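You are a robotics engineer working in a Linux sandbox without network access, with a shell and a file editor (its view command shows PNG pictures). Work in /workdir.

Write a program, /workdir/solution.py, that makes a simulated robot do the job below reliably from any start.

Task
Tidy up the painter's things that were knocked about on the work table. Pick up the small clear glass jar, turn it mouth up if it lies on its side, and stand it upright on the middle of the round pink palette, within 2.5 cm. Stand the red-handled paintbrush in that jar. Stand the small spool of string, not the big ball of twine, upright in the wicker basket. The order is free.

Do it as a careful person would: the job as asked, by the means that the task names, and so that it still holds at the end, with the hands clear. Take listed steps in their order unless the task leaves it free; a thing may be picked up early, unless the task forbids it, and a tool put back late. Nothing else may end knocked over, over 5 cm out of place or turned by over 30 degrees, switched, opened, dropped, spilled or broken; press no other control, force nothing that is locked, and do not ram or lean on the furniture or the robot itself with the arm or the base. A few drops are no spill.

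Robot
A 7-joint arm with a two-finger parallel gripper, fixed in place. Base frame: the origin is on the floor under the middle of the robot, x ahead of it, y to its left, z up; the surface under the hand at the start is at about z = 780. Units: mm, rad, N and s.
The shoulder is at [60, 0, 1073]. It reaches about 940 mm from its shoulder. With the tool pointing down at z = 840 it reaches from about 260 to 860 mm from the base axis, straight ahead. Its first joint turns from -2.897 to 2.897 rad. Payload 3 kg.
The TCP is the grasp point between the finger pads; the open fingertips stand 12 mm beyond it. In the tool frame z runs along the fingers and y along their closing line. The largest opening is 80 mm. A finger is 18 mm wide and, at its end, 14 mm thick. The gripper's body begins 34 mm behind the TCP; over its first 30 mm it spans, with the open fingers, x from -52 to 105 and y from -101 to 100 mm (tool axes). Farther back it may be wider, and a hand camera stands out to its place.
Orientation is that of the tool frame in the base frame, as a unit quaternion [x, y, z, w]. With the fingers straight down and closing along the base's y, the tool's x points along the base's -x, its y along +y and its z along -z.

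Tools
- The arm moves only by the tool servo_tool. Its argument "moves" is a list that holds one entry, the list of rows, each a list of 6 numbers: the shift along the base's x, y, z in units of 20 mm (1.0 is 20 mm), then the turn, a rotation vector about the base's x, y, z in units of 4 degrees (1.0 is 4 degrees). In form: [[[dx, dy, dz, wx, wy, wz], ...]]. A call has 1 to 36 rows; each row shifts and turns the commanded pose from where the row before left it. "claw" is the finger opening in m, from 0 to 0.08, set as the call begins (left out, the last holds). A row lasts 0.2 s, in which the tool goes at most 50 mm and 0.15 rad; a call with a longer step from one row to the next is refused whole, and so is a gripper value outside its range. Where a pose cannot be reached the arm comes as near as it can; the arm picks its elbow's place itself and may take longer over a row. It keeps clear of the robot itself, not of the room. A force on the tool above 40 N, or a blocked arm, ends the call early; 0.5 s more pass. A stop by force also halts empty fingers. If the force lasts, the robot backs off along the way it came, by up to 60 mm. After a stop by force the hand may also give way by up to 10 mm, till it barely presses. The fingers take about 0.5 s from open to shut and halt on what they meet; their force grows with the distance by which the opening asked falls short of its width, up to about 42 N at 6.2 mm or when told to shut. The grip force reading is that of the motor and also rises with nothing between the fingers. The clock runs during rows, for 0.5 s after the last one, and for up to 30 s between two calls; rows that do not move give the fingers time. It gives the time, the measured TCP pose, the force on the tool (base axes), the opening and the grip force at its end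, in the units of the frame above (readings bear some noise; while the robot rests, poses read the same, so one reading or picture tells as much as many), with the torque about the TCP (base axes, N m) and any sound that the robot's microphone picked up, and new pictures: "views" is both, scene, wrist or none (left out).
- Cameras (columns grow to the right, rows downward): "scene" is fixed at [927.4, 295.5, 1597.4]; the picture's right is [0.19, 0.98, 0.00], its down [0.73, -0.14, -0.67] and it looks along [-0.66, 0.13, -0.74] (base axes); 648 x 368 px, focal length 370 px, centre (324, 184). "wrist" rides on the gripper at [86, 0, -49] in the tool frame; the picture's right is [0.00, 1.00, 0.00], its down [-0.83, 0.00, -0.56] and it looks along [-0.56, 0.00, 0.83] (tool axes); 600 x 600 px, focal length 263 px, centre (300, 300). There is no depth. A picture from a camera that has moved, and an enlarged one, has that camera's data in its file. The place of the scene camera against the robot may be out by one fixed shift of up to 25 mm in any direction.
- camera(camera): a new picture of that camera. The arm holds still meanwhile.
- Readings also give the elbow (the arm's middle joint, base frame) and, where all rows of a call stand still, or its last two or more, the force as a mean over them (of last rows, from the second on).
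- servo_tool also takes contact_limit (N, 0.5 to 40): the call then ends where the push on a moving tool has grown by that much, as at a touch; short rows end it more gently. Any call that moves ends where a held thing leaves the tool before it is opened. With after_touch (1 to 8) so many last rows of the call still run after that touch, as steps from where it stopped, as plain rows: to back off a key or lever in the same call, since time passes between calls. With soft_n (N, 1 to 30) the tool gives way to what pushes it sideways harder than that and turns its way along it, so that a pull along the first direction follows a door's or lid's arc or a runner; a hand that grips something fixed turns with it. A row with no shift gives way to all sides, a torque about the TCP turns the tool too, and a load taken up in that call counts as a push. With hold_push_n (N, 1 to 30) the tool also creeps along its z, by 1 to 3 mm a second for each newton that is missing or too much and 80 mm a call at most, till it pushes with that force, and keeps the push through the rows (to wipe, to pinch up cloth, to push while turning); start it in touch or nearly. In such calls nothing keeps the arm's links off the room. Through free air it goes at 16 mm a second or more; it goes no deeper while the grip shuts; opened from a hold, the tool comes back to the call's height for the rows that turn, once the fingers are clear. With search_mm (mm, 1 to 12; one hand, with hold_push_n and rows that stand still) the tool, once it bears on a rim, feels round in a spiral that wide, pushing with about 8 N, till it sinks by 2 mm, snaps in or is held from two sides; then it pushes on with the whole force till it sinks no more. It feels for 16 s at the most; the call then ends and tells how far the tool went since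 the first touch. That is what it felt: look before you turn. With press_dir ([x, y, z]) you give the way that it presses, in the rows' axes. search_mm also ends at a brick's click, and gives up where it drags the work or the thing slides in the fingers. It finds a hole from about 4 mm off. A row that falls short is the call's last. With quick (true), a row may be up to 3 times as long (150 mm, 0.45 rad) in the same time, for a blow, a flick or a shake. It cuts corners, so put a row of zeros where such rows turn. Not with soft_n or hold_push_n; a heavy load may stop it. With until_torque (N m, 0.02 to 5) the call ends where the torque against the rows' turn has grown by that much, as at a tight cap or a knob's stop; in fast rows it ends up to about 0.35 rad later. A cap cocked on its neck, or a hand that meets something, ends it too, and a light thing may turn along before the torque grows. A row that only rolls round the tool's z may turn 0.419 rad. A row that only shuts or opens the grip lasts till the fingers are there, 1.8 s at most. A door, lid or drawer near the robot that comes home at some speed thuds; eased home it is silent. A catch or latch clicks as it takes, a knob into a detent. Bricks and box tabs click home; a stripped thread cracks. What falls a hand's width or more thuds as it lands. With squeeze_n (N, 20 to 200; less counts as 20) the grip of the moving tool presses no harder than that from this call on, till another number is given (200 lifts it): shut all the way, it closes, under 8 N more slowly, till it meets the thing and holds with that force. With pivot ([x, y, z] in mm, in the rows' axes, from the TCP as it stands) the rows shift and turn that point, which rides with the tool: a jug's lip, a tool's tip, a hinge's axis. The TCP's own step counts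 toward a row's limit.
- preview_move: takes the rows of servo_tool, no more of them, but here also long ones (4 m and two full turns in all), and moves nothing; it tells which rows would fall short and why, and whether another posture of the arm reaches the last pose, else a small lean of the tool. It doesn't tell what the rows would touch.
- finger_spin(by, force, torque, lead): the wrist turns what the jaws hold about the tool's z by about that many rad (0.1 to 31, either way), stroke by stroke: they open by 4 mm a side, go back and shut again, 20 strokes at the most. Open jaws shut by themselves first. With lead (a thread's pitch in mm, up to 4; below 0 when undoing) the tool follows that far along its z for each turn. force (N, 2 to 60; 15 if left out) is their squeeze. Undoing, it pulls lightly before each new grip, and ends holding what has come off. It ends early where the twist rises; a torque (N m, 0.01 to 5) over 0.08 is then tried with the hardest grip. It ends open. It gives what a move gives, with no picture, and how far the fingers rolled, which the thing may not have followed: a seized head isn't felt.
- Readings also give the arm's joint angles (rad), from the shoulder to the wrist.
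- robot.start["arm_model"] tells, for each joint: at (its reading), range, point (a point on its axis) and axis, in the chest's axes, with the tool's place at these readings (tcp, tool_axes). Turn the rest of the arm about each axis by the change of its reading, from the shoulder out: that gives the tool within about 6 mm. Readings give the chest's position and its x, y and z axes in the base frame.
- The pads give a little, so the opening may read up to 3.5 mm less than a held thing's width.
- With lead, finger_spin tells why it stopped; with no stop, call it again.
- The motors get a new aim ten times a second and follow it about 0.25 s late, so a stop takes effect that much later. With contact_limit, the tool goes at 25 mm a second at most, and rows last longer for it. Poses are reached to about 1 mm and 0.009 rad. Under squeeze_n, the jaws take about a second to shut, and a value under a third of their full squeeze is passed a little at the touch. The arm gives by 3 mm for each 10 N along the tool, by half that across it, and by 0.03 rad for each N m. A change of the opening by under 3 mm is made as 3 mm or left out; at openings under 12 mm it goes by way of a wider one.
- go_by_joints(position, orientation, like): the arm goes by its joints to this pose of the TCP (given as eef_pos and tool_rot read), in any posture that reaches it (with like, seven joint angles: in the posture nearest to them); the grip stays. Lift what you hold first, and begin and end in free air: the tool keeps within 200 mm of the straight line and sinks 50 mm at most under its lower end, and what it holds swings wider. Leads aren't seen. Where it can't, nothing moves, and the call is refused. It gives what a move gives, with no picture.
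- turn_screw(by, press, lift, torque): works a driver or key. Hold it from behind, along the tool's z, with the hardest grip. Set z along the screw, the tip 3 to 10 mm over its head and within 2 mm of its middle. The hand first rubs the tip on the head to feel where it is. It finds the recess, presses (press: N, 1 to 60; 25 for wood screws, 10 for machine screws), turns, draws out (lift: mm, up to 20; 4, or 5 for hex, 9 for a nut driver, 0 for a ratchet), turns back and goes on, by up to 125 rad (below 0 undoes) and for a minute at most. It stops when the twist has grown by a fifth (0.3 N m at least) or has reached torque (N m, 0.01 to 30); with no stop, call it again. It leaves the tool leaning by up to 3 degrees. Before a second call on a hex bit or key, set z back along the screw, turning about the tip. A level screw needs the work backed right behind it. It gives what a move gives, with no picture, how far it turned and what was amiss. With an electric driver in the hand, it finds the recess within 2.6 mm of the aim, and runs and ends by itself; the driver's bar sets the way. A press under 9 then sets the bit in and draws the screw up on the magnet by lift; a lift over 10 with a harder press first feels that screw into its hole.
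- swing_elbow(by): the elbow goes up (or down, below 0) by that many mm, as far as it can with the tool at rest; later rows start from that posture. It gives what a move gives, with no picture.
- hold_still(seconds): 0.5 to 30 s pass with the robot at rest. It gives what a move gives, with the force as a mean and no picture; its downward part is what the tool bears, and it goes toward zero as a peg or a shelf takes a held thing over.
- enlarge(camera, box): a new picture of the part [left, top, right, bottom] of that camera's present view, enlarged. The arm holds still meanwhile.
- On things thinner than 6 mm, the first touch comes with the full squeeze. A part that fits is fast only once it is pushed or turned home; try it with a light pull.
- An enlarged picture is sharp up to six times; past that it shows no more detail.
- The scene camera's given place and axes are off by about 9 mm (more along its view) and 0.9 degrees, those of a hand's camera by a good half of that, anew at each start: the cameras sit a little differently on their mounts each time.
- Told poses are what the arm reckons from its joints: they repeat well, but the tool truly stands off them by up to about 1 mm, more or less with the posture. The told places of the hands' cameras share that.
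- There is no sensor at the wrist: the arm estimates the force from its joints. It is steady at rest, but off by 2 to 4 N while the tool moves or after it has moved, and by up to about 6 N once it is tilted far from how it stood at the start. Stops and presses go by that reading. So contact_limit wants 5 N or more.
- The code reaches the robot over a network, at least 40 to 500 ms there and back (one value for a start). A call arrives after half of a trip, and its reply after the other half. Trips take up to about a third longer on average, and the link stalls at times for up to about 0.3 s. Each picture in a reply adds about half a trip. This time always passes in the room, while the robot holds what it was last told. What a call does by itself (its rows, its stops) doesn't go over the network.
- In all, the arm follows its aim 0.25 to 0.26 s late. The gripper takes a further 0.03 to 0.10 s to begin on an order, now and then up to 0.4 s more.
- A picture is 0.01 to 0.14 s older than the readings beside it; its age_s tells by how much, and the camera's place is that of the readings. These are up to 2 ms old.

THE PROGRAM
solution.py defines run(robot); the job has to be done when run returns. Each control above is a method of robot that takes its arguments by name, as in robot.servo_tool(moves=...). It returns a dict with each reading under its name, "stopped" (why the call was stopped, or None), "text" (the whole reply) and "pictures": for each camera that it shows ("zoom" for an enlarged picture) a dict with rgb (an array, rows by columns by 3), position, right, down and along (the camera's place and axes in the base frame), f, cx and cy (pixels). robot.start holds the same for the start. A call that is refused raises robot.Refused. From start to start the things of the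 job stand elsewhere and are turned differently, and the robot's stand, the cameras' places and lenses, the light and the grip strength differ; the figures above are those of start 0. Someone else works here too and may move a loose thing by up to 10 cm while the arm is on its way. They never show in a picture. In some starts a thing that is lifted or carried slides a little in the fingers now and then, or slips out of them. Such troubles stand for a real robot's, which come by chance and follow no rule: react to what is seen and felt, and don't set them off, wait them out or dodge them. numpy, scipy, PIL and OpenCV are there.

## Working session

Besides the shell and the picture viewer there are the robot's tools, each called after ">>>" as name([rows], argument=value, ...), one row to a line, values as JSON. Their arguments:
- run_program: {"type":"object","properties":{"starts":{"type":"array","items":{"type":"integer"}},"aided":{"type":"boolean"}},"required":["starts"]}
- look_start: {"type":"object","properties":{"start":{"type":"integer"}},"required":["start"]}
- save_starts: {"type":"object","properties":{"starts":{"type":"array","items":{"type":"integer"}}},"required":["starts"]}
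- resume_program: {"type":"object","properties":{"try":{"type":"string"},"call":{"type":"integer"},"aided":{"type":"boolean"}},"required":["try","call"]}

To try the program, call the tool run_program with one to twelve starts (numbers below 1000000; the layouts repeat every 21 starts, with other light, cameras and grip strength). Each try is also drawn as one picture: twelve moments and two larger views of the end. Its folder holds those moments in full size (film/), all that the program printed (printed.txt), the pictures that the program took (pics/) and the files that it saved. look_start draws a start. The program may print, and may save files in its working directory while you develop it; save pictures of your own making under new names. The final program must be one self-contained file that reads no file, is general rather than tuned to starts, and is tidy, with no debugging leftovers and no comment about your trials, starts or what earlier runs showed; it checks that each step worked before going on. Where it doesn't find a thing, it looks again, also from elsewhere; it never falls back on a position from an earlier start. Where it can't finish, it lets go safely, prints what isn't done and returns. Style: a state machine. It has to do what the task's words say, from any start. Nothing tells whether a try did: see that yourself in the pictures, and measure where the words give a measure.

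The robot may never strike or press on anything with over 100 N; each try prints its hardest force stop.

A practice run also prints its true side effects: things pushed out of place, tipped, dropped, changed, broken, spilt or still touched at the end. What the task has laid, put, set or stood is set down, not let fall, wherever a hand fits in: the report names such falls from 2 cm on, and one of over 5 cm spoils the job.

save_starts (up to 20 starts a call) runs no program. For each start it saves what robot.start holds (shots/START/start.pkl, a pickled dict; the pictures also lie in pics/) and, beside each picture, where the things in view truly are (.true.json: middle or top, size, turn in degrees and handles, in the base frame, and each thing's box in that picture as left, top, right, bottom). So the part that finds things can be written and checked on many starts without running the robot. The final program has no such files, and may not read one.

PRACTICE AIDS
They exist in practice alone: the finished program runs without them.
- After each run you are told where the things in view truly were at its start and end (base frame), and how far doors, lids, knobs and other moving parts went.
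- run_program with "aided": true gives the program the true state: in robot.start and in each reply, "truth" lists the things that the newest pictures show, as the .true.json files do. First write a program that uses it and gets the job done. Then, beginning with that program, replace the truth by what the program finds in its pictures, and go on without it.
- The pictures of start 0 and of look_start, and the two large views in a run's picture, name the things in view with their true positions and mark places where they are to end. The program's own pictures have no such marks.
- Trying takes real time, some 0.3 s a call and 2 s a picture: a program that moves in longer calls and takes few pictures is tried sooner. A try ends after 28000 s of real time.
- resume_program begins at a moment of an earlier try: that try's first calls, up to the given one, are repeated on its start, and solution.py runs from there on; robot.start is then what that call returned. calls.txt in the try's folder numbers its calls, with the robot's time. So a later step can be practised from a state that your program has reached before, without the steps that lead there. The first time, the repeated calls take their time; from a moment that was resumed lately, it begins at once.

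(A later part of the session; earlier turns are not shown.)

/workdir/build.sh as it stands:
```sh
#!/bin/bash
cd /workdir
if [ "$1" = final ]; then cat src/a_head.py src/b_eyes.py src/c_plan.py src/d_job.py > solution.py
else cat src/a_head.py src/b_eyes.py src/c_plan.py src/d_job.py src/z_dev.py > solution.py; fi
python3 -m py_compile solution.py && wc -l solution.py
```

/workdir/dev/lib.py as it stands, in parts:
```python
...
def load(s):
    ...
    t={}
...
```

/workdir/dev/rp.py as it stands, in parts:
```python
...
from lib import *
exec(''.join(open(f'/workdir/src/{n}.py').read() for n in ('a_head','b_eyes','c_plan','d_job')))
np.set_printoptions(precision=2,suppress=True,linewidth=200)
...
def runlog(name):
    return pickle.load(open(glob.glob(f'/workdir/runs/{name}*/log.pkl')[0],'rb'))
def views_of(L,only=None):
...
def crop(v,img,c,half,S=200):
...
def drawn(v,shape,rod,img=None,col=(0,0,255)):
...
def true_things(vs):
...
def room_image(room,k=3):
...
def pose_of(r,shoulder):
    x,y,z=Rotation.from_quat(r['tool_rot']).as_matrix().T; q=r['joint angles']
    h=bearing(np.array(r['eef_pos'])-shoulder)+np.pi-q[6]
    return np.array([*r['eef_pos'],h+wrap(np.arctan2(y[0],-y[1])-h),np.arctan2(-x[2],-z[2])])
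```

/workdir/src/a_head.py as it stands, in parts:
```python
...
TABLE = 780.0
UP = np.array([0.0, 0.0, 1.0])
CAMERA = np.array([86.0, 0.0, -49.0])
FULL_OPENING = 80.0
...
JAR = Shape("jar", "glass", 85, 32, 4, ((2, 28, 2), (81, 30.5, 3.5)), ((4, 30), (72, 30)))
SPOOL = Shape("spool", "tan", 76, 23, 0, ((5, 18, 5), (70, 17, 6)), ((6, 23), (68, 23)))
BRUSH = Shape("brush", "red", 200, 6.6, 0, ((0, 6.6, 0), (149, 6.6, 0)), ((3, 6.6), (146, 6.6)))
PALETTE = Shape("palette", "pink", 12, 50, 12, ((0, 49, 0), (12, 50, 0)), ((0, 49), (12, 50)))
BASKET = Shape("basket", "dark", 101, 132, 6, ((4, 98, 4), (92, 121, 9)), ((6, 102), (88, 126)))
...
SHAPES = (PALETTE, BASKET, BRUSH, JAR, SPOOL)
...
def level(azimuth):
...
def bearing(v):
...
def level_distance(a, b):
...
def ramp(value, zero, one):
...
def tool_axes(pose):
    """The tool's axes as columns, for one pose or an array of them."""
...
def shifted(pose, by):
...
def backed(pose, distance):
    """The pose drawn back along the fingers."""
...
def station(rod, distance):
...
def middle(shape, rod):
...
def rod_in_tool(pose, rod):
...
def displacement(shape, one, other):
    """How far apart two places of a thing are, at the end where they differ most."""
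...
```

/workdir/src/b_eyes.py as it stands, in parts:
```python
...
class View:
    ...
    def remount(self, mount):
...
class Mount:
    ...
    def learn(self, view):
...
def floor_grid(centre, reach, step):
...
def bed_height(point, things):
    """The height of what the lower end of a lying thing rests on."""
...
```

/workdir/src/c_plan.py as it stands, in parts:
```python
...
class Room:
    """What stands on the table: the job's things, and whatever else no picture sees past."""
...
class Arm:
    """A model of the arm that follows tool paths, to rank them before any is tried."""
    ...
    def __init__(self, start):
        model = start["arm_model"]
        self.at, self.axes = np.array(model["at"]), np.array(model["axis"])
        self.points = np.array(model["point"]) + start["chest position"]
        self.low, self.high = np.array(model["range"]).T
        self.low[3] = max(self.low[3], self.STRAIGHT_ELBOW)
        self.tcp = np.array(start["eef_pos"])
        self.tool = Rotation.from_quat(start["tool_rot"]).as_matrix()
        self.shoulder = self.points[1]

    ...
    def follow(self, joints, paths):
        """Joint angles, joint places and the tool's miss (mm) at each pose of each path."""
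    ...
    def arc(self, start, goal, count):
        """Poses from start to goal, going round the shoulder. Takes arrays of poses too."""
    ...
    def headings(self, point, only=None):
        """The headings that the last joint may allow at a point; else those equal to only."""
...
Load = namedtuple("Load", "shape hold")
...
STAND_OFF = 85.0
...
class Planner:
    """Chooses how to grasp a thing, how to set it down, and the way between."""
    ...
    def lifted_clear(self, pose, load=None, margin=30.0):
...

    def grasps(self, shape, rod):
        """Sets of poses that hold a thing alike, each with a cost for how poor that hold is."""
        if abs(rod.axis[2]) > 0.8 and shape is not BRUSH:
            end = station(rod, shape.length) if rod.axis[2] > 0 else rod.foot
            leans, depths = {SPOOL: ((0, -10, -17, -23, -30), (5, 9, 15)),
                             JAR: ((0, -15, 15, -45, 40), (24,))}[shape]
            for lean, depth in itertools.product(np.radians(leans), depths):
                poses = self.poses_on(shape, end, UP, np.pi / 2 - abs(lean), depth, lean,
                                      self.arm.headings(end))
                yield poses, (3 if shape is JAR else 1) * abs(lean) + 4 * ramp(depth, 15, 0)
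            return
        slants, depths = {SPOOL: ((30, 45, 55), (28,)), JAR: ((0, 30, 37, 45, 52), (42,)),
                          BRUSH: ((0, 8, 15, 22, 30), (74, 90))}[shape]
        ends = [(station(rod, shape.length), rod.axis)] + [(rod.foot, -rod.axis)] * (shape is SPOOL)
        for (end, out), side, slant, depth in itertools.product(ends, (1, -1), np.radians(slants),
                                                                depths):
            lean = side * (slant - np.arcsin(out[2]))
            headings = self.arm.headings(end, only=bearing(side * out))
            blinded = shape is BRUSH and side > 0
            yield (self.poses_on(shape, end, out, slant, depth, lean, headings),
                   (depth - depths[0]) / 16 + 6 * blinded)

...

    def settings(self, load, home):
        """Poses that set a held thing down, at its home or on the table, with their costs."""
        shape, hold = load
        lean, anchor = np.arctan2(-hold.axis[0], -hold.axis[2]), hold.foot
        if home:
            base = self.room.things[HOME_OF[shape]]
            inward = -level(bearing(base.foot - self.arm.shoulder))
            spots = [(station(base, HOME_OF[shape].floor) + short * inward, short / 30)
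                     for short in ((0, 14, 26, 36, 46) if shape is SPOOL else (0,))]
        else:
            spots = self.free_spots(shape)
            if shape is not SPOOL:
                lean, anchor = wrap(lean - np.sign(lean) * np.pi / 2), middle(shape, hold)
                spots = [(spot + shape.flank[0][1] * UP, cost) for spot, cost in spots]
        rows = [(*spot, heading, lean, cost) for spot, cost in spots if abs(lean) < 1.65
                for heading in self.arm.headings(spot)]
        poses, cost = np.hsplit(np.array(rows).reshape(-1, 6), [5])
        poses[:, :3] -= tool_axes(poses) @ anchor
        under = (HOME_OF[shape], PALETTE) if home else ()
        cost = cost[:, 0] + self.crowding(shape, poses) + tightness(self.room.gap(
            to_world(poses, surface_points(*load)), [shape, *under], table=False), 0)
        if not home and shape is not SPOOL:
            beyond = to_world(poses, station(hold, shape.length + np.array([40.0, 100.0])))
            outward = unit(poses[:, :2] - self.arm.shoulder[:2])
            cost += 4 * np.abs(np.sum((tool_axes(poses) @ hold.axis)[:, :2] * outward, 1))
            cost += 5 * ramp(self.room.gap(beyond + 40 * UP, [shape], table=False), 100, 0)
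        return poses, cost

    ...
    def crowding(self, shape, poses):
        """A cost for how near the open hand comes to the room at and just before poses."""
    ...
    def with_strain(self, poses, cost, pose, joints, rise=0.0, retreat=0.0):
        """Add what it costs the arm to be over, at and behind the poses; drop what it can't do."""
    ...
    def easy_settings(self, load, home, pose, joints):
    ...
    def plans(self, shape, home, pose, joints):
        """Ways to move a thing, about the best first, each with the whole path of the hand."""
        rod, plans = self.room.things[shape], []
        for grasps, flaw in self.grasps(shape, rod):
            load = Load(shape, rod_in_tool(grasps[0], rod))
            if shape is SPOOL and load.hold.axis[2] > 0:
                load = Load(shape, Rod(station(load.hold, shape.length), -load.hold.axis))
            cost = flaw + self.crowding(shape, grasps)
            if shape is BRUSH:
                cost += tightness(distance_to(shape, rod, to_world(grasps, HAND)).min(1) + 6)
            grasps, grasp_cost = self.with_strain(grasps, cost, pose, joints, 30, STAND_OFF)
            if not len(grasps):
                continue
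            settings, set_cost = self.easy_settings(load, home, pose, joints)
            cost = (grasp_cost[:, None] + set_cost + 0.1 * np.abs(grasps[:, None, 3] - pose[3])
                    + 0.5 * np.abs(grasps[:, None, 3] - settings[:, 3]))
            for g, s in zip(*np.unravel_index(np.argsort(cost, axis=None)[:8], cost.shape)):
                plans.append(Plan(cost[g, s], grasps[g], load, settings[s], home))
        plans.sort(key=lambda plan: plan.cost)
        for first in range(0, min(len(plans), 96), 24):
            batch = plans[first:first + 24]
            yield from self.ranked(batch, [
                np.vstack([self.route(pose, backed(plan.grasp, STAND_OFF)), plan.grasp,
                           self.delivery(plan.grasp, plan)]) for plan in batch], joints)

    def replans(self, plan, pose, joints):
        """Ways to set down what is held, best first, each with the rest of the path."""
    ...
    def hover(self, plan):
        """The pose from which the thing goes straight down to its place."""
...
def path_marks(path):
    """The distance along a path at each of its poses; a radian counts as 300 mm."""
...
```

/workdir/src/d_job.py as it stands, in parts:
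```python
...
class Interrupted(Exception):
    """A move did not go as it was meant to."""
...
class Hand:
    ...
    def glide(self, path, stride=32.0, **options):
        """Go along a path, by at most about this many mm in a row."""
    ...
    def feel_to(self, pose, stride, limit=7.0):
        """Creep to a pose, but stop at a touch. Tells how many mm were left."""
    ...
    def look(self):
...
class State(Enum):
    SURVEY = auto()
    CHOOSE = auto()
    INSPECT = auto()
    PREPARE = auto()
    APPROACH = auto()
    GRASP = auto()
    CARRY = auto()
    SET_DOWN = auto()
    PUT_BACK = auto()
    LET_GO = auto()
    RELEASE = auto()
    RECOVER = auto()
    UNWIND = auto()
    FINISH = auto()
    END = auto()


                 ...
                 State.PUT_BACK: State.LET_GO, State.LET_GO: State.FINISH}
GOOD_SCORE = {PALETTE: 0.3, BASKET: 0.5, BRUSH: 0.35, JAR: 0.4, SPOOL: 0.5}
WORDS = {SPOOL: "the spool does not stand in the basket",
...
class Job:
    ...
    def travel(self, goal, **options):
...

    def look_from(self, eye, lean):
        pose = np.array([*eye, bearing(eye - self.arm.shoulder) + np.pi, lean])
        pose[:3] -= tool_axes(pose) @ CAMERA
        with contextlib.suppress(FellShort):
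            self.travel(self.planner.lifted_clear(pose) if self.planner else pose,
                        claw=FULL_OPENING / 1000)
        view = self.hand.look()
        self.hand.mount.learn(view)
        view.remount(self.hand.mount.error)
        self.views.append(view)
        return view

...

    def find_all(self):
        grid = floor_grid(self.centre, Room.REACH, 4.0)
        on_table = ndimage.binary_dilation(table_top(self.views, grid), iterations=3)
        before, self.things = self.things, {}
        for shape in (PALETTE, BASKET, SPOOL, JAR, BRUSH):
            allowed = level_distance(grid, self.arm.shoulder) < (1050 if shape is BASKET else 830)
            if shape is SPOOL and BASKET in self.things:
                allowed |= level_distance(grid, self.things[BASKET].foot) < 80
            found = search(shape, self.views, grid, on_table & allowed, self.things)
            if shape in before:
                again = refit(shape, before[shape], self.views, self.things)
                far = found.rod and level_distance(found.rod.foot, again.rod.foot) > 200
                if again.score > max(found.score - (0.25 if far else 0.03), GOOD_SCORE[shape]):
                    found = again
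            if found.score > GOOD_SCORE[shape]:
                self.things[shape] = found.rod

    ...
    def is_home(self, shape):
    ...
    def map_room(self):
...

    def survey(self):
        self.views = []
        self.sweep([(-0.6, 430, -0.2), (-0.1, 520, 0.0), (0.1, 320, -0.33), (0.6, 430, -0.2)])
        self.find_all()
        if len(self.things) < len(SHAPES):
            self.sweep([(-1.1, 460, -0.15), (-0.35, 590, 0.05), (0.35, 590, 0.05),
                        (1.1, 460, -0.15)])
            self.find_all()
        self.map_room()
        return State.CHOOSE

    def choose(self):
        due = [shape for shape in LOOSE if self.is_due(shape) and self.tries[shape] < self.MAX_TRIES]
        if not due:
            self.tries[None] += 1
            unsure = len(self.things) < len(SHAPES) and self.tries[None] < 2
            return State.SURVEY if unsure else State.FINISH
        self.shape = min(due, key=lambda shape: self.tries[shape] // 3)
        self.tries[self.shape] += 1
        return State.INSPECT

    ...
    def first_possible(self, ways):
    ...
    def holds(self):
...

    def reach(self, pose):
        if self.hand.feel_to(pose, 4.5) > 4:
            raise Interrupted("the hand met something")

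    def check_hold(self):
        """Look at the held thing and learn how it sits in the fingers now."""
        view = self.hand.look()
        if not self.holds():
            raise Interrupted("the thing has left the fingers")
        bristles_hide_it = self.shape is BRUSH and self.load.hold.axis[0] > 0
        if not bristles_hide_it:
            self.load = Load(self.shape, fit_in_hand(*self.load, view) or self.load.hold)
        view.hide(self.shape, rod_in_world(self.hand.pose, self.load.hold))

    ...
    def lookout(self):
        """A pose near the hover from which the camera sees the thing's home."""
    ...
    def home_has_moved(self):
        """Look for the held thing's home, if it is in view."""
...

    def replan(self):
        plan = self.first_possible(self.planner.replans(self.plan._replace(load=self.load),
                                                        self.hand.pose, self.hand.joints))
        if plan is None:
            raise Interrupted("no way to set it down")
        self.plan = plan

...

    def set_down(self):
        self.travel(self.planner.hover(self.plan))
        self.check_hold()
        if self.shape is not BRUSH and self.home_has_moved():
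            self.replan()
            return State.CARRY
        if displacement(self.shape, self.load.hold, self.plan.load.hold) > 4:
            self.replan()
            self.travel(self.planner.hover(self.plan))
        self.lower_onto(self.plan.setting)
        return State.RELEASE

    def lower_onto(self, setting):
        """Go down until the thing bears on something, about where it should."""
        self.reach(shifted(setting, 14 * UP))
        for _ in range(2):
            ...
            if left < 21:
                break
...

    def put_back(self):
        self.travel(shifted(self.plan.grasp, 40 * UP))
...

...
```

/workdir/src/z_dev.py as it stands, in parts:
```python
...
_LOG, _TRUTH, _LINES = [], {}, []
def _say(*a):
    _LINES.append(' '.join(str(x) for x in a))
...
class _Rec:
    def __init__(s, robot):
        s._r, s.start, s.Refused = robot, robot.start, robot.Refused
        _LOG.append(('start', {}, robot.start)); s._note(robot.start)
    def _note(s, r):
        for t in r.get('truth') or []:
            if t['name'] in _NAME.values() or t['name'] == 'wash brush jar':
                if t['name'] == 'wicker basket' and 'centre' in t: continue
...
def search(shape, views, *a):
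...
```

View /workdir/runs/009_start13/film.png

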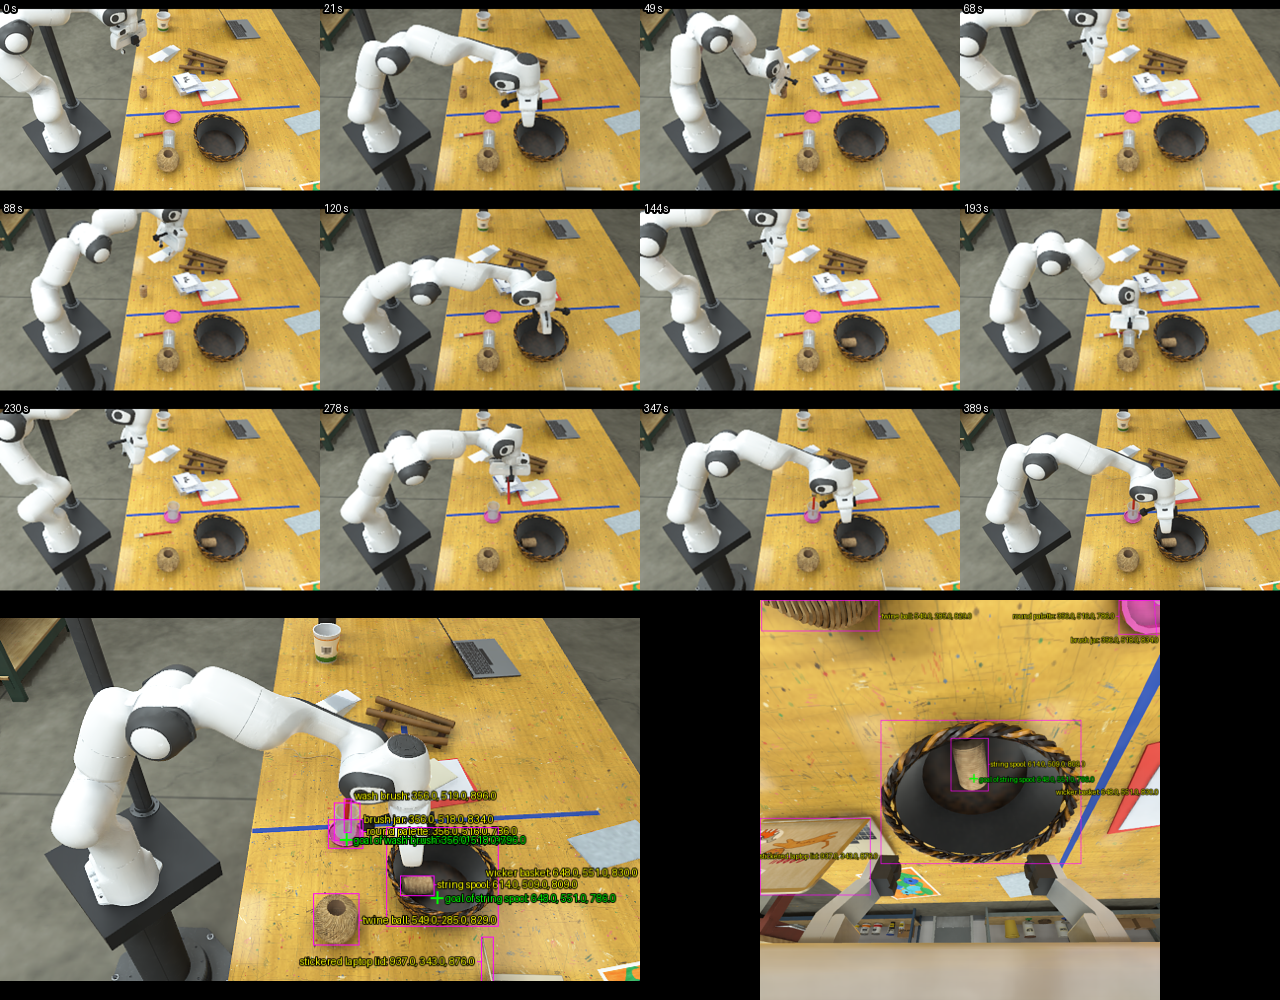

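```bash
cd /workdir && python3 - <<'E'
import pickle,glob,numpy as np
for d in sorted(glob.glob('runs/00[5-9]*')):
    L=pickle.load(open(d+'/log.pkl','rb')); t0=None; out=[]
    for k,(n,a,r) in enumerate(L):
        if n!='servo_tool' or isinstance(r,str): continue
        if a.get('claw')==0: t0=r['clock']; w=r['width']; ws=[]; p=np.array(r['eef_pos']); dist=0; ff=r['finger_force']; continue
        if t0 is None: continue
        dist+=np.linalg.norm(np.array(a['moves'][0])[:,:3],axis=1).sum()*20
        if r['stopped'] and 'left the tool' in r['stopped']: out.append(f"SLIP(w{w:.0f} last{ws[-1] if ws else w} ff{ff:.0f} {r['clock']-t0:.1f}s z{r['eef_pos'][2]-780:.0f})"); t0=None
        elif 'claw' in a: out.append(f"ok(w{w:.0f} {r['clock']-t0:.0f}s)"); t0=None
        else: ws.append(r['width'])
    print(d[5:],*out)
E
```

```text
005_start4 ok(w45 23s) ok(w61 20s)
006_start11 ok(w44 21s) SLIP(w62 last61.5 ff41 3.2s z150) ok(w63 14s) ok(w12 33s) ok(w12 20s)
006_start15 ok(w0 2s) ok(w44 24s) ok(w62 20s) ok(w13 23s)
006_start4 ok(w45 23s) ok(w61 17s) ok(w12 37s) ok(w12 37s) ok(w12 36s) ok(w12 38s) ok(w12 38s) ok(w12 37s) ok(w12 36s)
007_start0 ok(w61 17s) ok(w13 20s) ok(w12 24s)
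007_start1 ok(w45 22s) ok(w61 19s) ok(w12 27s)
007_start2 ok(w44 21s) ok(w61 15s) ok(w13 26s) ok(w13 24s)
007_start3 ok(w45 26s) ok(w61 21s) ok(w12 24s)
007_start4 ok(w45 23s) ok(w61 23s) ok(w12 23s)
007_start5 ok(w45 24s) ok(w61 16s) ok(w13 22s)
008_start0 ok(w45 21s) ok(w61 5s) ok(w62 17s) ok(w12 31s)
008_start10 ok(w44 20s) ok(w63 17s) ok(w12 22s)
008_start12 ok(w45 22s) ok(w61 15s) ok(w12 20s)
008_start6 ok(w44 21s) ok(w61 16s) ok(w12 21s)
008_start7 SLIP(w44 last44.1 ff41 13.7s z134) ok(w61 4s) ok(w62 15s)
008_start8 ok(w44 23s) ok(w61 17s) ok(w13 27s)
009_start13 SLIP(w45 last45.2 ff37 3.6s z135) SLIP(w45 last44.9 ff36 12.9s z173) ok(w62 19s) ok(w12 25s)
009_start14 SLIP(w45 last44.8 ff27 16.6s z131) ok(w62 15s) ok(w13 24s)
009_start16 ok(w45 26s) ok(w62 20s)
009_start17 SLIP(w44 last44.5 ff20 11.9s z97) ok(w62 16s) ok(w13 20s)
009_start6 ok(w45 20s) ok(w62 17s) ok(w12 23s)
009_start7 SLIP(w45 last44.6 ff41 5.2s z333) ok(w45 22s) ok(w62 15s) ok(w12 20s)
```

```bash
cd /workdir && for s in 14 17 13; do echo == $s; awk '/^GRASP.*spool/{p=1} /^RECOVER/{p=0} p' runs/009_start$s/dev.txt | grep -v "refit\|search\|plan cost" | sed 's/ q=\[[^]]*\]//; s/  */ /g' | cut -c1-150; done; python3 - <<'E'
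import pickle,glob,numpy as np
for d in sorted(glob.glob('/workdir/runs/00[7-9]*')):
    L=pickle.load(open(d+'/log.pkl','rb'))
    print(d[14:],[ (round(r['width']),round(r['finger_force'])) for n,a,r in L if n=='servo_tool' and a.get('claw')==0],end='; ')
E
```

```text
== 14
GRASP #19 t=36.1 spool
 #21 t=39.5 z=875.3 w=72.1 ff=0.1 F=[0.2, -1.1, -0.1] 
 hold sc 0.78 d=0 [-18. -0. 94.] -17.0 w=72.1 at [ 46. 479. 875.] err [ 0.11 -0.26 0.29] tilt0 mine0
 #23 t=42.0 z=840.4 w=72.1 ff=0.0 F=[0.9, -0.8, 1.6] 
 #24 t=43.7 z=840.6 w=44.8 ff=26.7 F=[-0.2, -1.2, 0.8] 
 hold sc 0.81 d=1 [-17. 0. 59.] -16.3 w=44.8 at [ 56. 480. 860.] err [ 0.42 -0.9 -0.94] tilt0 mine1
CARRY #26 t=45.1 spool
 carry top 339
 hold sc 0.94 d=1 [-17. 1. 59.] -16.6 w=44.8 at [734. 480. 968.] err [ 0.43 -0.41 -1.11] tilt0 mine0
SET_DOWN #30 t=55.2 spool
 carry top 189
 hold sc 0.95 d=0 [-17. 1. 59.] -16.7 w=44.8 at [734. 481. 969.] err [ 0.9 -0.8 -1.49] tilt0 mine0
 #33 t=60.3 z=911.3 w=0.0 ff=19.2 F=[0.1, -0.2, 0.5] stopped in row 13: the held thing left the tool; the commanded pose is now the measured one
 !! set_down the hand met something
== 17
GRASP #19 t=36.2 spool
 #21 t=39.5 z=877.3 w=72.0 ff=0.1 F=[1.1, -0.2, 0.7] 
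 hold sc 0.90 d=1 [-11. 1. 98.] -9.5 w=72.0 at [319. 582. 877.] err [-1.31 -0.41 -1.05] tilt0 mine1
 #23 t=42.0 z=841.2 w=72.0 ff=0.0 F=[-0.1, -1.4, 0.0] 
 #24 t=43.7 z=841.1 w=44.5 ff=20.1 F=[0.2, -1.3, -0.1] 
 hold sc 0.95 d=3 [-12. 1. 62.] -10.2 w=44.5 at [324. 584. 861.] err [-0.98 -0.85 -2.37] tilt0 mine0
CARRY #26 t=45.1 spool
 carry top 194
 hold sc 0.97 d=2 [-11. 1. 61.] -10.5 w=44.5 at [611. 598. 968.] err [ 0.33 1.04 -1.07] tilt0 mine1
SET_DOWN #29 t=49.0 spool
 carry top 189
 hold sc 0.96 d=0 [-10. 1. 61.] -10.7 w=44.5 at [610. 599. 969.] err [ 0.15 1.64 -0.81] tilt0 mine1
 #32 t=55.6 z=877.4 w=0.0 ff=15.5 F=[1.4, -2.1, 1.0] stopped in row 21: the held thing left the tool; the commanded pose is now the measured one
 !! set_down the hand met something
== 13
GRASP #19 t=41.4 spool
 #21 t=45.6 z=876.4 w=71.9 ff=0.0 F=[-0.4, -0.2, -1.1] 
 hold sc 0.90 d=1 [-11. -0. 96.] -10.0 w=71.9 at [109. 506. 876.] err [ 0.06 1.17 -0.23] tilt0 mine0
 #23 t=48.5 z=841.0 w=71.9 ff=0.1 F=[0.8, -0.4, 0.1] 
 #24 t=50.5 z=841.1 w=45.2 ff=36.6 F=[0.8, -0.5, 0.1] 
 hold sc 0.91 d=2 [-11. -0. 62.] -9.3 w=45.2 at [115. 509. 861.] err [-0.44 0.4 -1.72] tilt0 mine1
CARRY #26 t=52.1 spool
 carry top 279
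 #27 t=54.1 z=915.3 w=0.0 ff=26.4 F=[-0.7, 0.6, -0.7] stopped in row 4: the held thing left the tool; the commanded pose is now the measured one
 !! glide stopped in row 4: the held thing left the tool; the commanded pose is now the measured one
 !! carry stopped in row 4: the held thing left the tool; the commanded pose is now the measured one
GRASP #49 t=102.3 spool
 #51 t=106.5 z=876.1 w=71.9 ff=0.1 F=[0.3, 0.1, 0.2] 
 hold sc 0.88 d=1 [-10. -0. 96.] -9.6 w=71.9 at [106. 510. 876.] err [ 0.37 0.1 -0.65] tilt0 mine0
 #53 t=109.4 z=840.5 w=71.9 ff=0.1 F=[2.4, -0.9, -2.1] 
 #54 t=111.5 z=840.5 w=44.9 ff=36.5 F=[2.4, -1.1, -2.3] 
 hold sc 0.90 d=2 [-11. -0. 61.] -8.7 w=44.9 at [111. 514. 860.] err [ 0.29 0.36 -1.71] tilt0 mine1
CARRY #56 t=113.1 spool
 carry top 198
 hold sc 0.95 d=2 [-10. 0. 61.] -9.4 w=44.9 at [647. 552. 968.] err [ 1.41 0.55 -1.1 ] tilt0 mine1
SET_DOWN #59 t=119.7 spool
 carry top 189
 hold sc 0.95 d=1 [-10. 0. 61.] -10.1 w=44.9 at [646. 551. 969.] err [ 2.12 0.58 -0.51] tilt1 mine1
 #62 t=124.4 z=952.7 w=0.0 ff=28.1 F=[1.3, 0.4, -0.6] stopped in row 4: the held thing left the tool; the commanded pose is now the measured one
 !! set_down the hand met something
007_start0 [(61, 42), (13, 42), (12, 42)]; 007_start1 [(45, 38), (61, 39), (12, 39)]; 007_start2 [(44, 24), (61, 24), (13, 24), (13, 24)]; 007_start3 [(45, 41), (61, 41), (12, 41)]; 007_start4 [(45, 41), (61, 40), (12, 41)]; 007_start5 [(45, 33), (61, 33), (13, 33)]; 008_start0 [(45, 42), (61, 42), (62, 42), (12, 42)]; 008_start10 [(44, 38), (63, 38), (12, 38)]; 008_start12 [(45, 45), (61, 45), (12, 45)]; 008_start6 [(44, 34), (61, 34), (12, 34)]; 008_start7 [(44, 41), (61, 41), (62, 41)]; 008_start8 [(44, 28), (61, 28), (13, 28)]; 009_start13 [(45, 37), (45, 36), (62, 36), (12, 36)]; 009_start14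 [(45, 27), (62, 26), (13, 27)]; 009_start16 [(45, 26), (62, 27)]; 009_start17 [(44, 20), (62, 21), (13, 20)]; 009_start6 [(45, 34), (62, 34), (12, 34)]; 009_start7 [(45, 41), (45, 41), (62, 41), (12, 41)]; 
```

```bash
cd /workdir && cat >> dev/rp.py <<'E'
import re
def spans_of(name):
    d=glob.glob(f'/workdir/runs/{name}*')[0]; L=runlog(name); s=0; spans=[]
    for n,k in re.findall(r'^(SURVEY|PREPARE) #(\d+)',open(d+'/dev.txt').read(),re.M):
        if n=='SURVEY': s=int(k)
        else: spans.append([i for i in range(s,int(k)+1) if L[i][0]=='camera'])
    return L,spans
def scene_at(name,i):
    L,spans=spans_of(name); sp=spans[i]; V=views_of(L[:sp[-1]+1],sp); vs=[V[k] for k in sp]; things,T=true_things(vs)
    arm=Arm(L[0][2]); centre=arm.shoulder+500*level(bearing(things[PALETTE].foot-arm.shoulder)); r=L[sp[-1]-1][2]
    return vs,things,arm,centre,pose_of(r,arm.shoulder),np.array(r['joint angles'])
def room_pic(room,vs,k=2):
    im=room_image(room,k)
    for v in vs:
        p=(v.eye-room.origin)/8*k; cv2.circle(im,(int(p[1]),int(p[0])),2,(0,0,0),-1)
    return im
E
cat > dev/t3.py <<'E'
exec(open('/workdir/dev/rp.py').read())
out=[]
for n in ('009_start7','009_start14','009_start16'):
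    vs,things,arm,centre,pose,J=scene_at(n,0); out.append(room_pic(Room(vs,centre,things),vs))
a=np.hstack(out); b=np.hstack([cv2.resize(v.rgb,(285,285),interpolation=cv2.INTER_AREA) for v in vs[:4]])
cv2.imwrite('/tmp/a.png',np.vstack([a,b])[...,::-1])
E
time python3 dev/t3.py
```

```text
real	0m10.356s
user	0m11.976s
sys	0m1.230s
```

View /tmp/a.png

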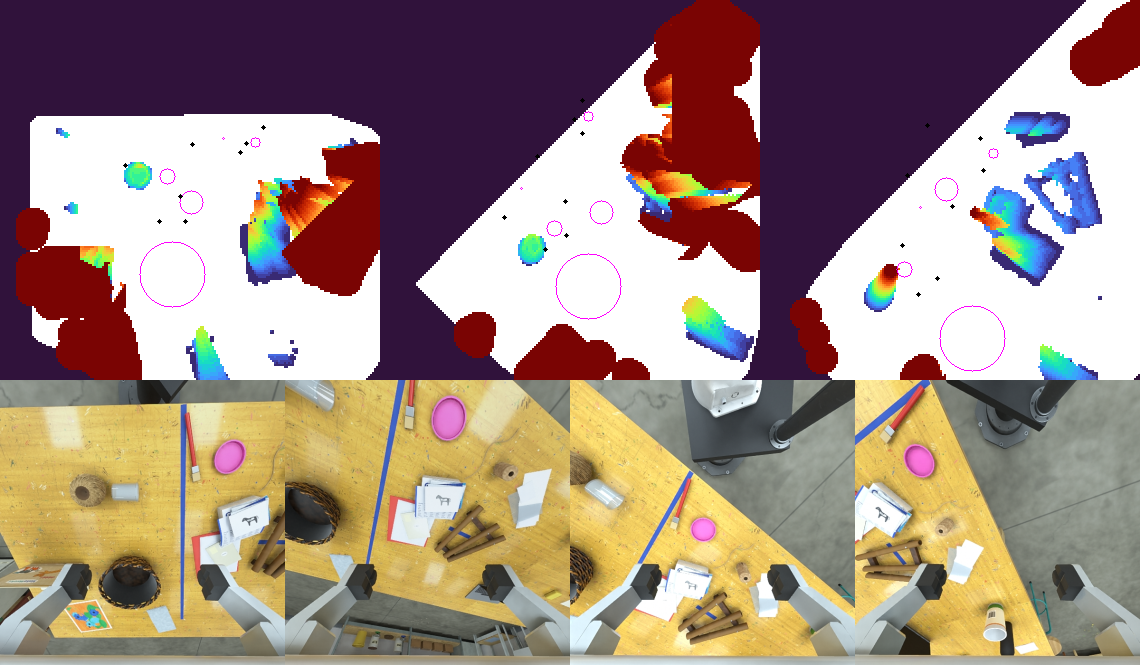

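```bash
cd /workdir && cat > dev/t4.py <<'E'
exec(open('/workdir/dev/rp.py').read())
import os
if not os.path.exists('/tmp/c16.pkl'):
    vs,things,arm,centre,pose,J=scene_at('009_start16',2); room=Room(vs,centre,things); pickle.dump((room.__dict__,runlog('009_start16')[0][2],pose,J),open('/tmp/c16.pkl','wb'))
d,st,pose,J=pickle.load(open('/tmp/c16.pkl','rb')); room=Room.__new__(Room); room.__dict__=d; things=room.things
arm=Arm(st); P=Planner(arm,room)
for h in (480,420):
  for r in (560,600,640,680):
    o=[]
    for lean in (0.05,-0.1,-0.2,-0.3):
        eye=np.append((arm.shoulder+r*level(0.5))[:2],TABLE+h); p=np.array([*eye,0.5+np.pi,lean]); p[:3]-=tool_axes(p)@CAMERA
        q,pl,miss=arm.follow(J,arm.arc(pose,p[None],20)); o.append(f'{miss[0,-1]:.0f}/{q[0,-1,3]:.2f}')
    print(h,r,*o)
for s,rod in things.items(): print(s.name,rod)
rod=things[BRUSH]
for grasps,flaw in P.grasps(BRUSH,rod):
    c=P.crowding(BRUSH,grasps); load=Load(BRUSH,rod_in_tool(grasps[0],rod))
    g,gc=P.with_strain(grasps,c,pose,J,30,STAND_OFF); S,sc=P.settings(load,True); s,ssc=P.easy_settings(load,True,pose,J)
    print(grasps[0,:3].round(),np.degrees(grasps[:,3]).round(),np.degrees(grasps[0,4]).round(),c.round(1),gc.round(1),np.isfinite(sc).sum(),len(s),ssc.min(initial=99).round(1))
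E
python3 dev/t4.py
```

```text
480 560 0/1.36 0/1.22 0/1.12 0/1.01
480 600 0/1.10 0/0.88 0/0.65 36/0.59
480 640 0/0.59 255/0.50 578/0.50 494/0.50
480 680 480/0.50 488/0.50 379/0.50 386/0.80
420 560 0/1.54 0/1.42 0/1.33 0/1.25
420 600 0/1.32 0/1.16 0/1.04 0/0.90
420 640 0/1.03 0/0.73 19/0.65 410/0.50
420 680 111/0.80 599/0.50 552/0.50 438/0.50
palette Rod(foot=array([148.9 , 479.94, 780.  ]), axis=array([0., 0., 1.]))
basket Rod(foot=array([745.98, 584.43, 780.  ]), axis=array([0., 0., 1.]))
spool Rod(foot=array([721.14, 558.87, 786.  ]), axis=array([0., 0., 1.]))
jar Rod(foot=array([150.75, 478.47, 792.  ]), axis=array([0., 0., 1.]))
brush Rod(foot=array([173.74, 286.19, 786.6 ]), axis=array([0.47, 0.88, 0.  ]))
[233. 397. 794.] [422.] -0.0 [inf] [] 17 10 1.8
[226. 383. 794.] [422.] -0.0 [inf] [] 18 10 2.5
[234. 398. 795.] [422.] 8.0 [inf] [] 16 11 0.3
[226. 384. 795.] [422.] 8.0 [inf] [] 16 11 1.0
[234. 399. 795.] [422.] 15.0 [inf] [] 16 12 0.0
[227. 385. 795.] [422.] 15.0 [inf] [] 16 12 0.5
[235. 400. 796.] [422.] 22.0 [inf] [] 16 13 0.0
[227. 386. 796.] [422.] 22.0 [inf] [] 16 13 0.2
[236. 402. 796.] [422.] 30.0 [inf] [] 15 12 0.0
[228. 388. 796.] [422.] 30.0 [inf] [] 15 12 0.2
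[233. 397. 794.] [242.] 0.0 [inf] [] 16 10 1.4
[226. 383. 794.] [242.] 0.0 [inf] [] 17 10 3.3
[234. 398. 795.] [242.] -8.0 [inf] [] 17 11 0.1
[226. 384. 795.] [242.] -8.0 [inf] [] 16 10 0.9
[234. 399. 795.] [242.] -15.0 [inf] [] 16 11 0.0
[227. 385. 795.] [242.] -15.0 [inf] [] 16 11 0.5
[235. 400. 796.] [242.] -22.0 [inf] [] 16 12 0.0
[227. 386. 796.] [242.] -22.0 [inf] [] 16 11 0.2
[236. 402. 796.] [242.] -30.0 [inf] [] 16 11 0.0
[228. 388. 796.] [242.] -30.0 [inf] [] 15 10 0.2
```

```bash
cd /workdir && python3 - <<'E'
import pickle,numpy as np
from scipy.spatial.transform import Rotation
for s in (0,6,13):
    d=pickle.load(open(f'shots/{s}/start.pkl','rb')); m=d['arm_model']
    print(m['at'],np.array(m['tcp'])+d['chest position'],d['eef_pos'],m['tool_axes'],Rotation.from_quat(d['tool_rot']).as_matrix().round(3).tolist())
E
sed -n 60,68p runs/009_start13/calls.txt | cut -c1-120
```

```text
[1.25507, -0.28431, 0.18466, 2.06577, 0.05271, 1.35315, 1.41983] [ 109.8  471.2 1190.9] [109.8, 470.9, 1190.9] [[-1.0, -0.0013, -0.0005], [-0.0013, 1.0, 0.0025], [0.0005, 0.0025, -1.0]] [[-1.0, -0.002, -0.0], [-0.002, 1.0, 0.002], [-0.0, 0.002, -1.0]]
[-0.10996, -0.30177, -0.25429, 2.15548, -0.07837, 1.27845, -0.33144] [ 491.7 -180.6 1160.1] [491.8, -180.5, 1160.0] [[-1.0, -0.0007, -0.0012], [-0.0007, 1.0, -0.0005], [0.0012, -0.0005, -1.0]] [[-1.0, -0.002, 0.002], [-0.002, 1.0, 0.0], [-0.002, -0.0, -1.0]]
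[1.23255, -0.32079, 0.23684, 2.21168, 0.07871, 1.2411, 1.43571] [  93.4  458.8 1145.9] [93.4, 458.8, 1145.6] [[-1.0, 0.0034, 0.0002], [0.0034, 1.0, 0.0023], [-0.0002, 0.0023, -1.0]] [[-1.0, 0.004, 0.0], [0.004, 1.0, 0.002], [0.0, 0.002, -1.0]]
60 122.5 s servo_tool
61 122.8 s camera
62 124.4 s servo_tool
63 126.3 s servo_tool
64 128.1 s servo_tool
65 135.2 s servo_tool
66 137.2 s servo_tool
67 137.6 s camera
68 140.8 s servo_tool
```

```bash
cd /workdir && cat > dev/ed.py <<'E'
A,B,C,D,Z=(f'/workdir/src/{n}.py' for n in ('a_head','b_eyes','c_plan','d_job','z_dev'))
def sub(path,old,new):
    s=open(path).read()
    assert s.count(old)==1,(path,old,s.count(old))
    open(path,'w').write(s.replace(old,new))
def between(path,a,b,new):
    s=open(path).read(); i=s.index(a); j=s.index(b,i) if b else len(s)
    open(path,'w').write(s[:i]+new+s[j:])
E
python3 - <<'E'
exec(open('/workdir/dev/ed.py').read())
sub(C,'''        self.tcp = np.array(start["eef_pos"])
        self.tool = Rotation.from_quat(start["tool_rot"]).as_matrix()
''','''        self.tcp = np.array(model["tcp"]) + start["chest position"]
        self.tool = Rotation.from_matrix(np.array(model["tool_axes"]).T).as_matrix()
''')
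between(C,'    def grasps(self','    def settings(self','''    def grasps(self, shape, rod, home):
        """Sets of poses that hold a thing alike, each with a cost for how poor that hold is."""
        if abs(rod.axis[2]) > 0.8 and shape is not BRUSH:
            end = station(rod, shape.length) if rod.axis[2] > 0 else rod.foot
            leans, depths = {SPOOL: ((0, -10, -17, -23, -30), (5, 9, 15)),
                             JAR: ((0, -15, 15, -45, 40), (24,))}[shape]
            for lean, depth in itertools.product(np.radians(leans), depths):
                poses = self.poses_on(shape, end, UP, np.pi / 2 - abs(lean), depth, lean,
                                      self.arm.headings(end))
                yield poses, (3 if shape is JAR else 1) * abs(lean) + 4 * ramp(depth, 15, 0)
            return
        slants, depths, asides = {
            SPOOL: ((30, 45, 55), (28,), (0,)), JAR: ((0, 30, 37, 45, 52), (42,), (0,)),
            BRUSH: ((0, 8, 15, 22, 30), (74, 90, 102) if home else (74, 115, 155), (0,))}[shape]
        bite = 4.0 if shape is JAR else 0.0
        if bed_height(middle(shape, rod), self.room.things) > TABLE and shape is SPOOL:
            slants, depths, asides, bite = (5, 15, 25, 35), (26, 18, 11), (0, -6, 6, -12, 12), 5.0
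        ends = [(station(rod, shape.length), rod.axis)] + [(rod.foot, -rod.axis)] * (shape is SPOOL)
        for (end, out), side, slant, depth, aside in itertools.product(
                ends, (1, -1), np.radians(slants), depths, asides):
            lean = side * (slant - np.arcsin(out[2]))
            poses = self.poses_on(shape, end, out, slant, depth, lean,
                                  self.arm.headings(end, only=bearing(side * out)), bite)
            blinded = shape is BRUSH and side > 0
            yield (shifted(poses, aside * level(bearing(out) + np.pi / 2)),
                   abs(depth - depths[0]) / 16 + abs(aside) / 12 + 6 * blinded)

    @staticmethod
    def poses_on(shape, end, out, slant, depth, lean, headings, bite=0.0):
        """Poses that take a thing at most this far from an end, without the palm meeting it.

        The bite is how far short of the thing's axis the fingers stop.
        """
        if shape is not BRUSH and slant > 0:
            depth = min(depth, (31 + bite - shape.radius * np.cos(slant)) / np.sin(slant))
        point = end - depth * out
        lowest = TABLE + 1.5 + 12 * np.cos(lean) + 9 * abs(np.sin(lean))
        poses = np.array([(*point, heading, lean) for heading in headings])
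        return backed(poses, max(bite, (lowest - point[2]) / np.cos(lean)))

''')
sub(C,'self.grasps(shape, rod):','self.grasps(shape, rod, home):')
between(D,'    def look_from(self','    def find_all(self','''    def look_from(self, eye, lean, outside=False):
        """Take a picture, with the camera on the robot's side of the hand or on the outside."""
        heading = bearing(eye - self.arm.shoulder) + np.pi * (1 + outside)
        pose = np.array([*eye, heading, lean])
        pose[:3] -= tool_axes(pose) @ CAMERA
        with contextlib.suppress(FellShort):
            self.travel(self.planner.lifted_clear(pose) if self.planner else pose,
                        claw=FULL_OPENING / 1000)
        view = self.hand.look()
        self.hand.mount.learn(view)
        view.remount(self.hand.mount.error)
        self.views.append(view)
        return view

    def eye_over(self, azimuth, distance, height):
        return np.append((self.arm.shoulder + distance * level(azimuth))[:2], TABLE + height)

    def sweep(self, stops):
        """Look from high up, at stops given as (turn from the centre, distance, height, lean)."""
        ahead = bearing(self.centre - self.arm.shoulder)
        if bearing(self.hand.pose[:3] - self.arm.shoulder) > ahead:
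            stops = stops[::-1]
        for turn, distance, height, lean in stops:
            self.look_from(self.eye_over(ahead + turn, distance, height), lean)

    def look_closely(self, shape):
        """Two near views of a thing, one from either side; other sides at each new try."""
        rod, retry = self.things[shape], self.tries[self.shape] - 1
        point, height = middle(shape, rod), 340 if shape is BASKET else 250
        outward = level(bearing(point - self.arm.shoulder))
        along_it = shape is JAR and abs(rod.axis[2]) < 0.7
        aside = bearing(rod.axis) if along_it else bearing(outward) + np.pi / 2
        aside = (70 + 25 * min(retry, 2)) * level(aside + 1.1 * retry)
        if shape is SPOOL and bed_height(point, self.things) > TABLE:
            point, height, aside = middle(BASKET, self.things[BASKET]), 300, 0.6 * aside
        far = level_distance(point, self.arm.shoulder) > 680
        views = []
        for side in sorted((-1, 1), key=lambda s: s * aside @ (point - self.hand.pose[:3])):
            rel = point + side * aside - self.arm.shoulder
            distance = np.clip(level_distance(rel, 0) - 20, 290, 850 if far else 620)
            eye = self.eye_over(bearing(rel), distance, height)
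            slope = np.arctan2((point - eye) @ outward, height)
            lean = -0.45 if far else np.clip(slope - 0.33, -0.35, 0.2)
            views.append(self.look_from(eye, lean, far))
        return views

''')
between(D,'    def survey(self):','    def choose(self','''    def survey(self):
        self.views = []
        self.sweep(NEAR_STOPS)
        if not self.planner:
            self.sweep(FAR_STOPS)
        self.find_all()
        if len(self.things) < len(SHAPES):
            self.sweep(SIDE_STOPS)
            self.find_all()
        self.map_room()
        return State.CHOOSE

''')
sub(D,'''GOOD_SCORE =''','''NEAR_STOPS = ((-0.6, 430, 480, -0.2), (-0.1, 520, 480, 0), (0.1, 320, 480, -0.33),
              (0.6, 430, 480, -0.2))
FAR_STOPS = ((-0.5, 600, 420, -0.2), (0.05, 600, 420, -0.25), (0.45, 600, 420, -0.25),
             (0.85, 600, 420, -0.2))
SIDE_STOPS = ((-1.1, 460, 480, -0.15), (-0.35, 590, 480, 0.05), (0.35, 590, 480, 0.05),
              (1.1, 460, 480, -0.15))
GOOD_SCORE =''')
between(D,'    def reach(self','    def check_hold','''    def reach(self, pose):
        if self.hand.feel_to(pose, 4.5) > 4:
            raise Interrupted(self.hand.reply["stopped"] or "the arm fell short")

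''')
between(D,'    def replan(self):','    def lower_onto','''    def keep_or_replan(self, moved):
        """Plan the setting down anew, if the home has moved or the thing has slid."""
        if moved or displacement(self.shape, self.load.hold, self.plan.load.hold) > 3:
            plan = self.first_possible(self.planner.replans(self.plan._replace(load=self.load),
                                                            self.hand.pose, self.hand.joints))
            if plan is None:
                raise Interrupted("no way to set it down")
            self.plan = plan

    def is_hovering(self):
        return path_marks(np.array([self.hand.pose, self.planner.hover(self.plan)]))[-1] < 12

    def carry(self):
        self.carries += 1
        if self.carries > self.MAX_CARRIES:
            return State.PUT_BACK
        self.travel(self.lookout() if self.plan.home else self.planner.hover(self.plan))
        self.check_hold()
        moved = self.home_has_moved()
        if self.plan.home and self.shape is BRUSH and not self.is_home(JAR):
            return State.PUT_BACK
        self.keep_or_replan(moved)
        if moved:
            return State.CARRY
        return State.SET_DOWN if self.is_hovering() else State.ALIGN

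    def align(self):
        self.travel(self.planner.hover(self.plan))
        self.check_hold()
        moved = self.shape is not BRUSH and self.home_has_moved()
        self.keep_or_replan(moved)
        if moved:
            return State.CARRY
        if not self.is_hovering():
            self.travel(self.planner.hover(self.plan))
        return State.SET_DOWN

''')
between(D,'    def lower_onto','    def put_back','''    def set_down(self):
        """Go down until the thing bears on something, about where it should."""
        if self.shape is SPOOL and self.plan.home:
            self.hand.glide(shifted(self.plan.setting, 50 * UP), 13)
        self.reach(shifted(self.plan.setting, 14 * UP))
        for _ in range(2):
            if self.hand.feel_to(shifted(self.plan.setting, -16 * UP), 1.5, 6) < 21:
                break
        if not self.holds():
            raise Interrupted("the thing has left the fingers")
        return State.RELEASE

''')
sub(D,'''    SET_DOWN = auto()''','''    ALIGN = auto()
    SET_DOWN = auto()''')
sub(Z,'''        s._r, s.start, s.Refused = robot, robot.start, robot.Refused
''','''        s._r, s.start, s.Refused = robot, robot.start, robot.Refused
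        if 'arm_model' not in s.start or 'wrist' not in s.start['pictures'] or 'scene' not in s.start['pictures']:
            p = {**robot.camera(camera='scene')['pictures'], **robot.camera(camera='wrist')['pictures']}
            s.start = {'arm_model': _MODEL, **s.start, 'pictures': p}
''')
sub(Z,"_LOG.append(('start', {}, robot.start)); s._note(robot.start)","_LOG.append(('start', {}, s.start)); s._note(s.start)")
import pickle
m=pickle.load(open('/workdir/shots/13/start.pkl','rb'))['arm_model']
sub(Z,'def _say(*a):',f'_MODEL = {m!r}\ndef _say(*a):')
E
./build.sh
```

```text
1651 solution.py
```

>>> resume_program(try="009_start13", call=67, aided=true)

```text
start 13: the program ran to its end; ended at 452 s after 158 calls; force stops 0; side effects: twine spool tipped; picture: runs/010_start13/film.png
truly, at the start (base frame, mm): brush jar middle [468.0, 374.0, 811.0], turned -143.0 degrees; round palette middle [356.0, 516.0, 786.0], turned -127.0 degrees; string spool middle [114.0, 508.0, 818.0], turned -124.0 degrees; wicker basket top [648.0, 552.0, 786.0], turned -43.0 degrees; wash brush middle [370.0, 353.0, 786.0], turned -125.0 degrees; wash brush jar top [495.0, 347.0, 810.0], turned -143.0 degrees; twine offcut middle [40.0, 681.0, 782.0]
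truly, at the end (base frame, mm): brush jar middle [359.0, 517.0, 834.0], turned 164.0 degrees; round palette middle [356.0, 516.0, 786.0], turned -127.0 degrees; string spool middle [614.0, 509.0, 809.0], turned 141.0 degrees; wicker basket top [648.0, 551.0, 786.0], turned -43.0 degrees; wash brush middle [359.0, 519.0, 896.0], turned 148.0 degrees; wash brush jar top [359.0, 517.0, 796.0], turned 164.0 degrees; wicker basket middle [648.0, 551.0, 830.0], turned -43.0 degrees; twine ball middle [549.0, 285.0, 829.0], turned 135.0 degrees; stickered laptop lid middle [937.0, 343.0, 876.0], turned to 107.0 degrees (shut 0.0, open 135.0); stickered laptop middle [1015.0, 421.0, 785.0], turned 135.0 degrees
truly, parts that move: stickered laptop lid turns from 0 (shut) to 135 (open) degrees: 107 at the start, 107 to 107 on the way, 107 at the end
Not done: the spool does not stand in the basket
```

```bash
cd /workdir && grep -h "spool\|basket\|plan" runs/010_start13/dev.txt | sed 's/  */ /g' | head -24 | cut -c1-150; cat > dev/t4.py <<'E'
exec(open('/workdir/dev/rp.py').read())
L=runlog('010_start13'); ks=[k for k,l in enumerate(L) if l[0]=='camera'][:12]; V=views_of(L[:ks[-1]+1]); vs=[V[k] for k in ks]; things,T=true_things(vs[-4:]) if 0 else (None,None)
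g=floor_grid(np.array([648,551,0.]),300,4.); al=level_distance(g,np.array([648,551,0.]))<120
b=search(BASKET,vs[-4:-2],g,al,{}); s=search(SPOOL,vs[-2:],g,al,{BASKET:b.rod}); print(b,s)
ims=[cv2.resize(crop(v,drawn(v,SPOOL,s.rod,drawn(v,BASKET,b.rod,col=(0,255,0))),(648,551,840),150,400),(400,400)) for v in vs[-3:]]
cv2.imwrite('/tmp/a.png',np.hstack(ims)[...,::-1])
E
python3 dev/t4.py
```

```text
 search basket 0.97 seen 3.9 [647. 551. 830.] [0. 0. 1.] err [-0.72 0.38] tiltNone
 search spool 0.59 seen 4.2 [623. 520. 812.] [0.61 0.79 0.09] err [ 9.38 10.91 3.18] tilt90
INSPECT #16 t=165.1 spool
 refit basket 0.95 seen 1.9 [650. 554. 830.] [0. 0. 1.] err [1.62 3.34] tiltNone
 search basket 0.94 seen 1.9 [648. 551. 830.] [0. 0. 1.] err [-0.04 -0.13] tiltNone
 refit spool 0.96 seen 2.0 [616. 511. 810.] [0.63 0.78 0.03] err [2.16 2.26 1.31] tilt90
 search spool 0.97 seen 2.0 [616. 511. 810.] [-0.63 -0.78 0.04] err [1.93 1.93 1.4 ] tilt90
PREPARE #24 t=185.0 spool
 no plan
 no plan
CHOOSE #24 t=185.0 spool
INSPECT #24 t=185.0 spool
 refit basket 0.96 seen 1.7 [648. 552. 830.] [0. 0. 1.] err [0.19 1.25] tiltNone
 search basket 0.95 seen 1.7 [648. 546. 830.] [0. 0. 1.] err [-0.12 -4.64] tiltNone
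 refit spool 0.93 seen 2.0 [616. 512. 812.] [0.62 0.78 0.07] err [2.36 2.78 2.59] tilt90
 search spool 0.95 seen 2.0 [616. 511. 811.] [-0.63 -0.78 0.04] err [1.84 1.99 1.63] tilt90
PREPARE #32 t=198.5 spool
 no plan
 no plan
CHOOSE #32 t=198.5 spool
INSPECT #32 t=198.5 spool
 refit basket 0.97 seen 1.7 [648. 553. 830.] [0. 0. 1.] err [-0.36 1.96] tiltNone
 search basket 0.30 seen 1.8 [631. 542. 830.] [0. 0. 1.] err [-16.53 -8.76] tiltNone
 refit spool 0.92 seen 2.0 [616. 511. 811.] [-0.63 -0.78 0.06] err [1.92 2.32 2.12] tilt90
Fit(rod=Rod(foot=array([648.06, 550.78, 780.  ]), axis=array([0., 0., 1.])), score=np.float32(0.9434378), seen=1.894736842105263) Fit(rod=Rod(foot=array([639.7 , 540.54, 808.98]), axis=array([-0.63, -0.78,  0.04])), score=np.float32(0.9664128), seen=2.0)
```

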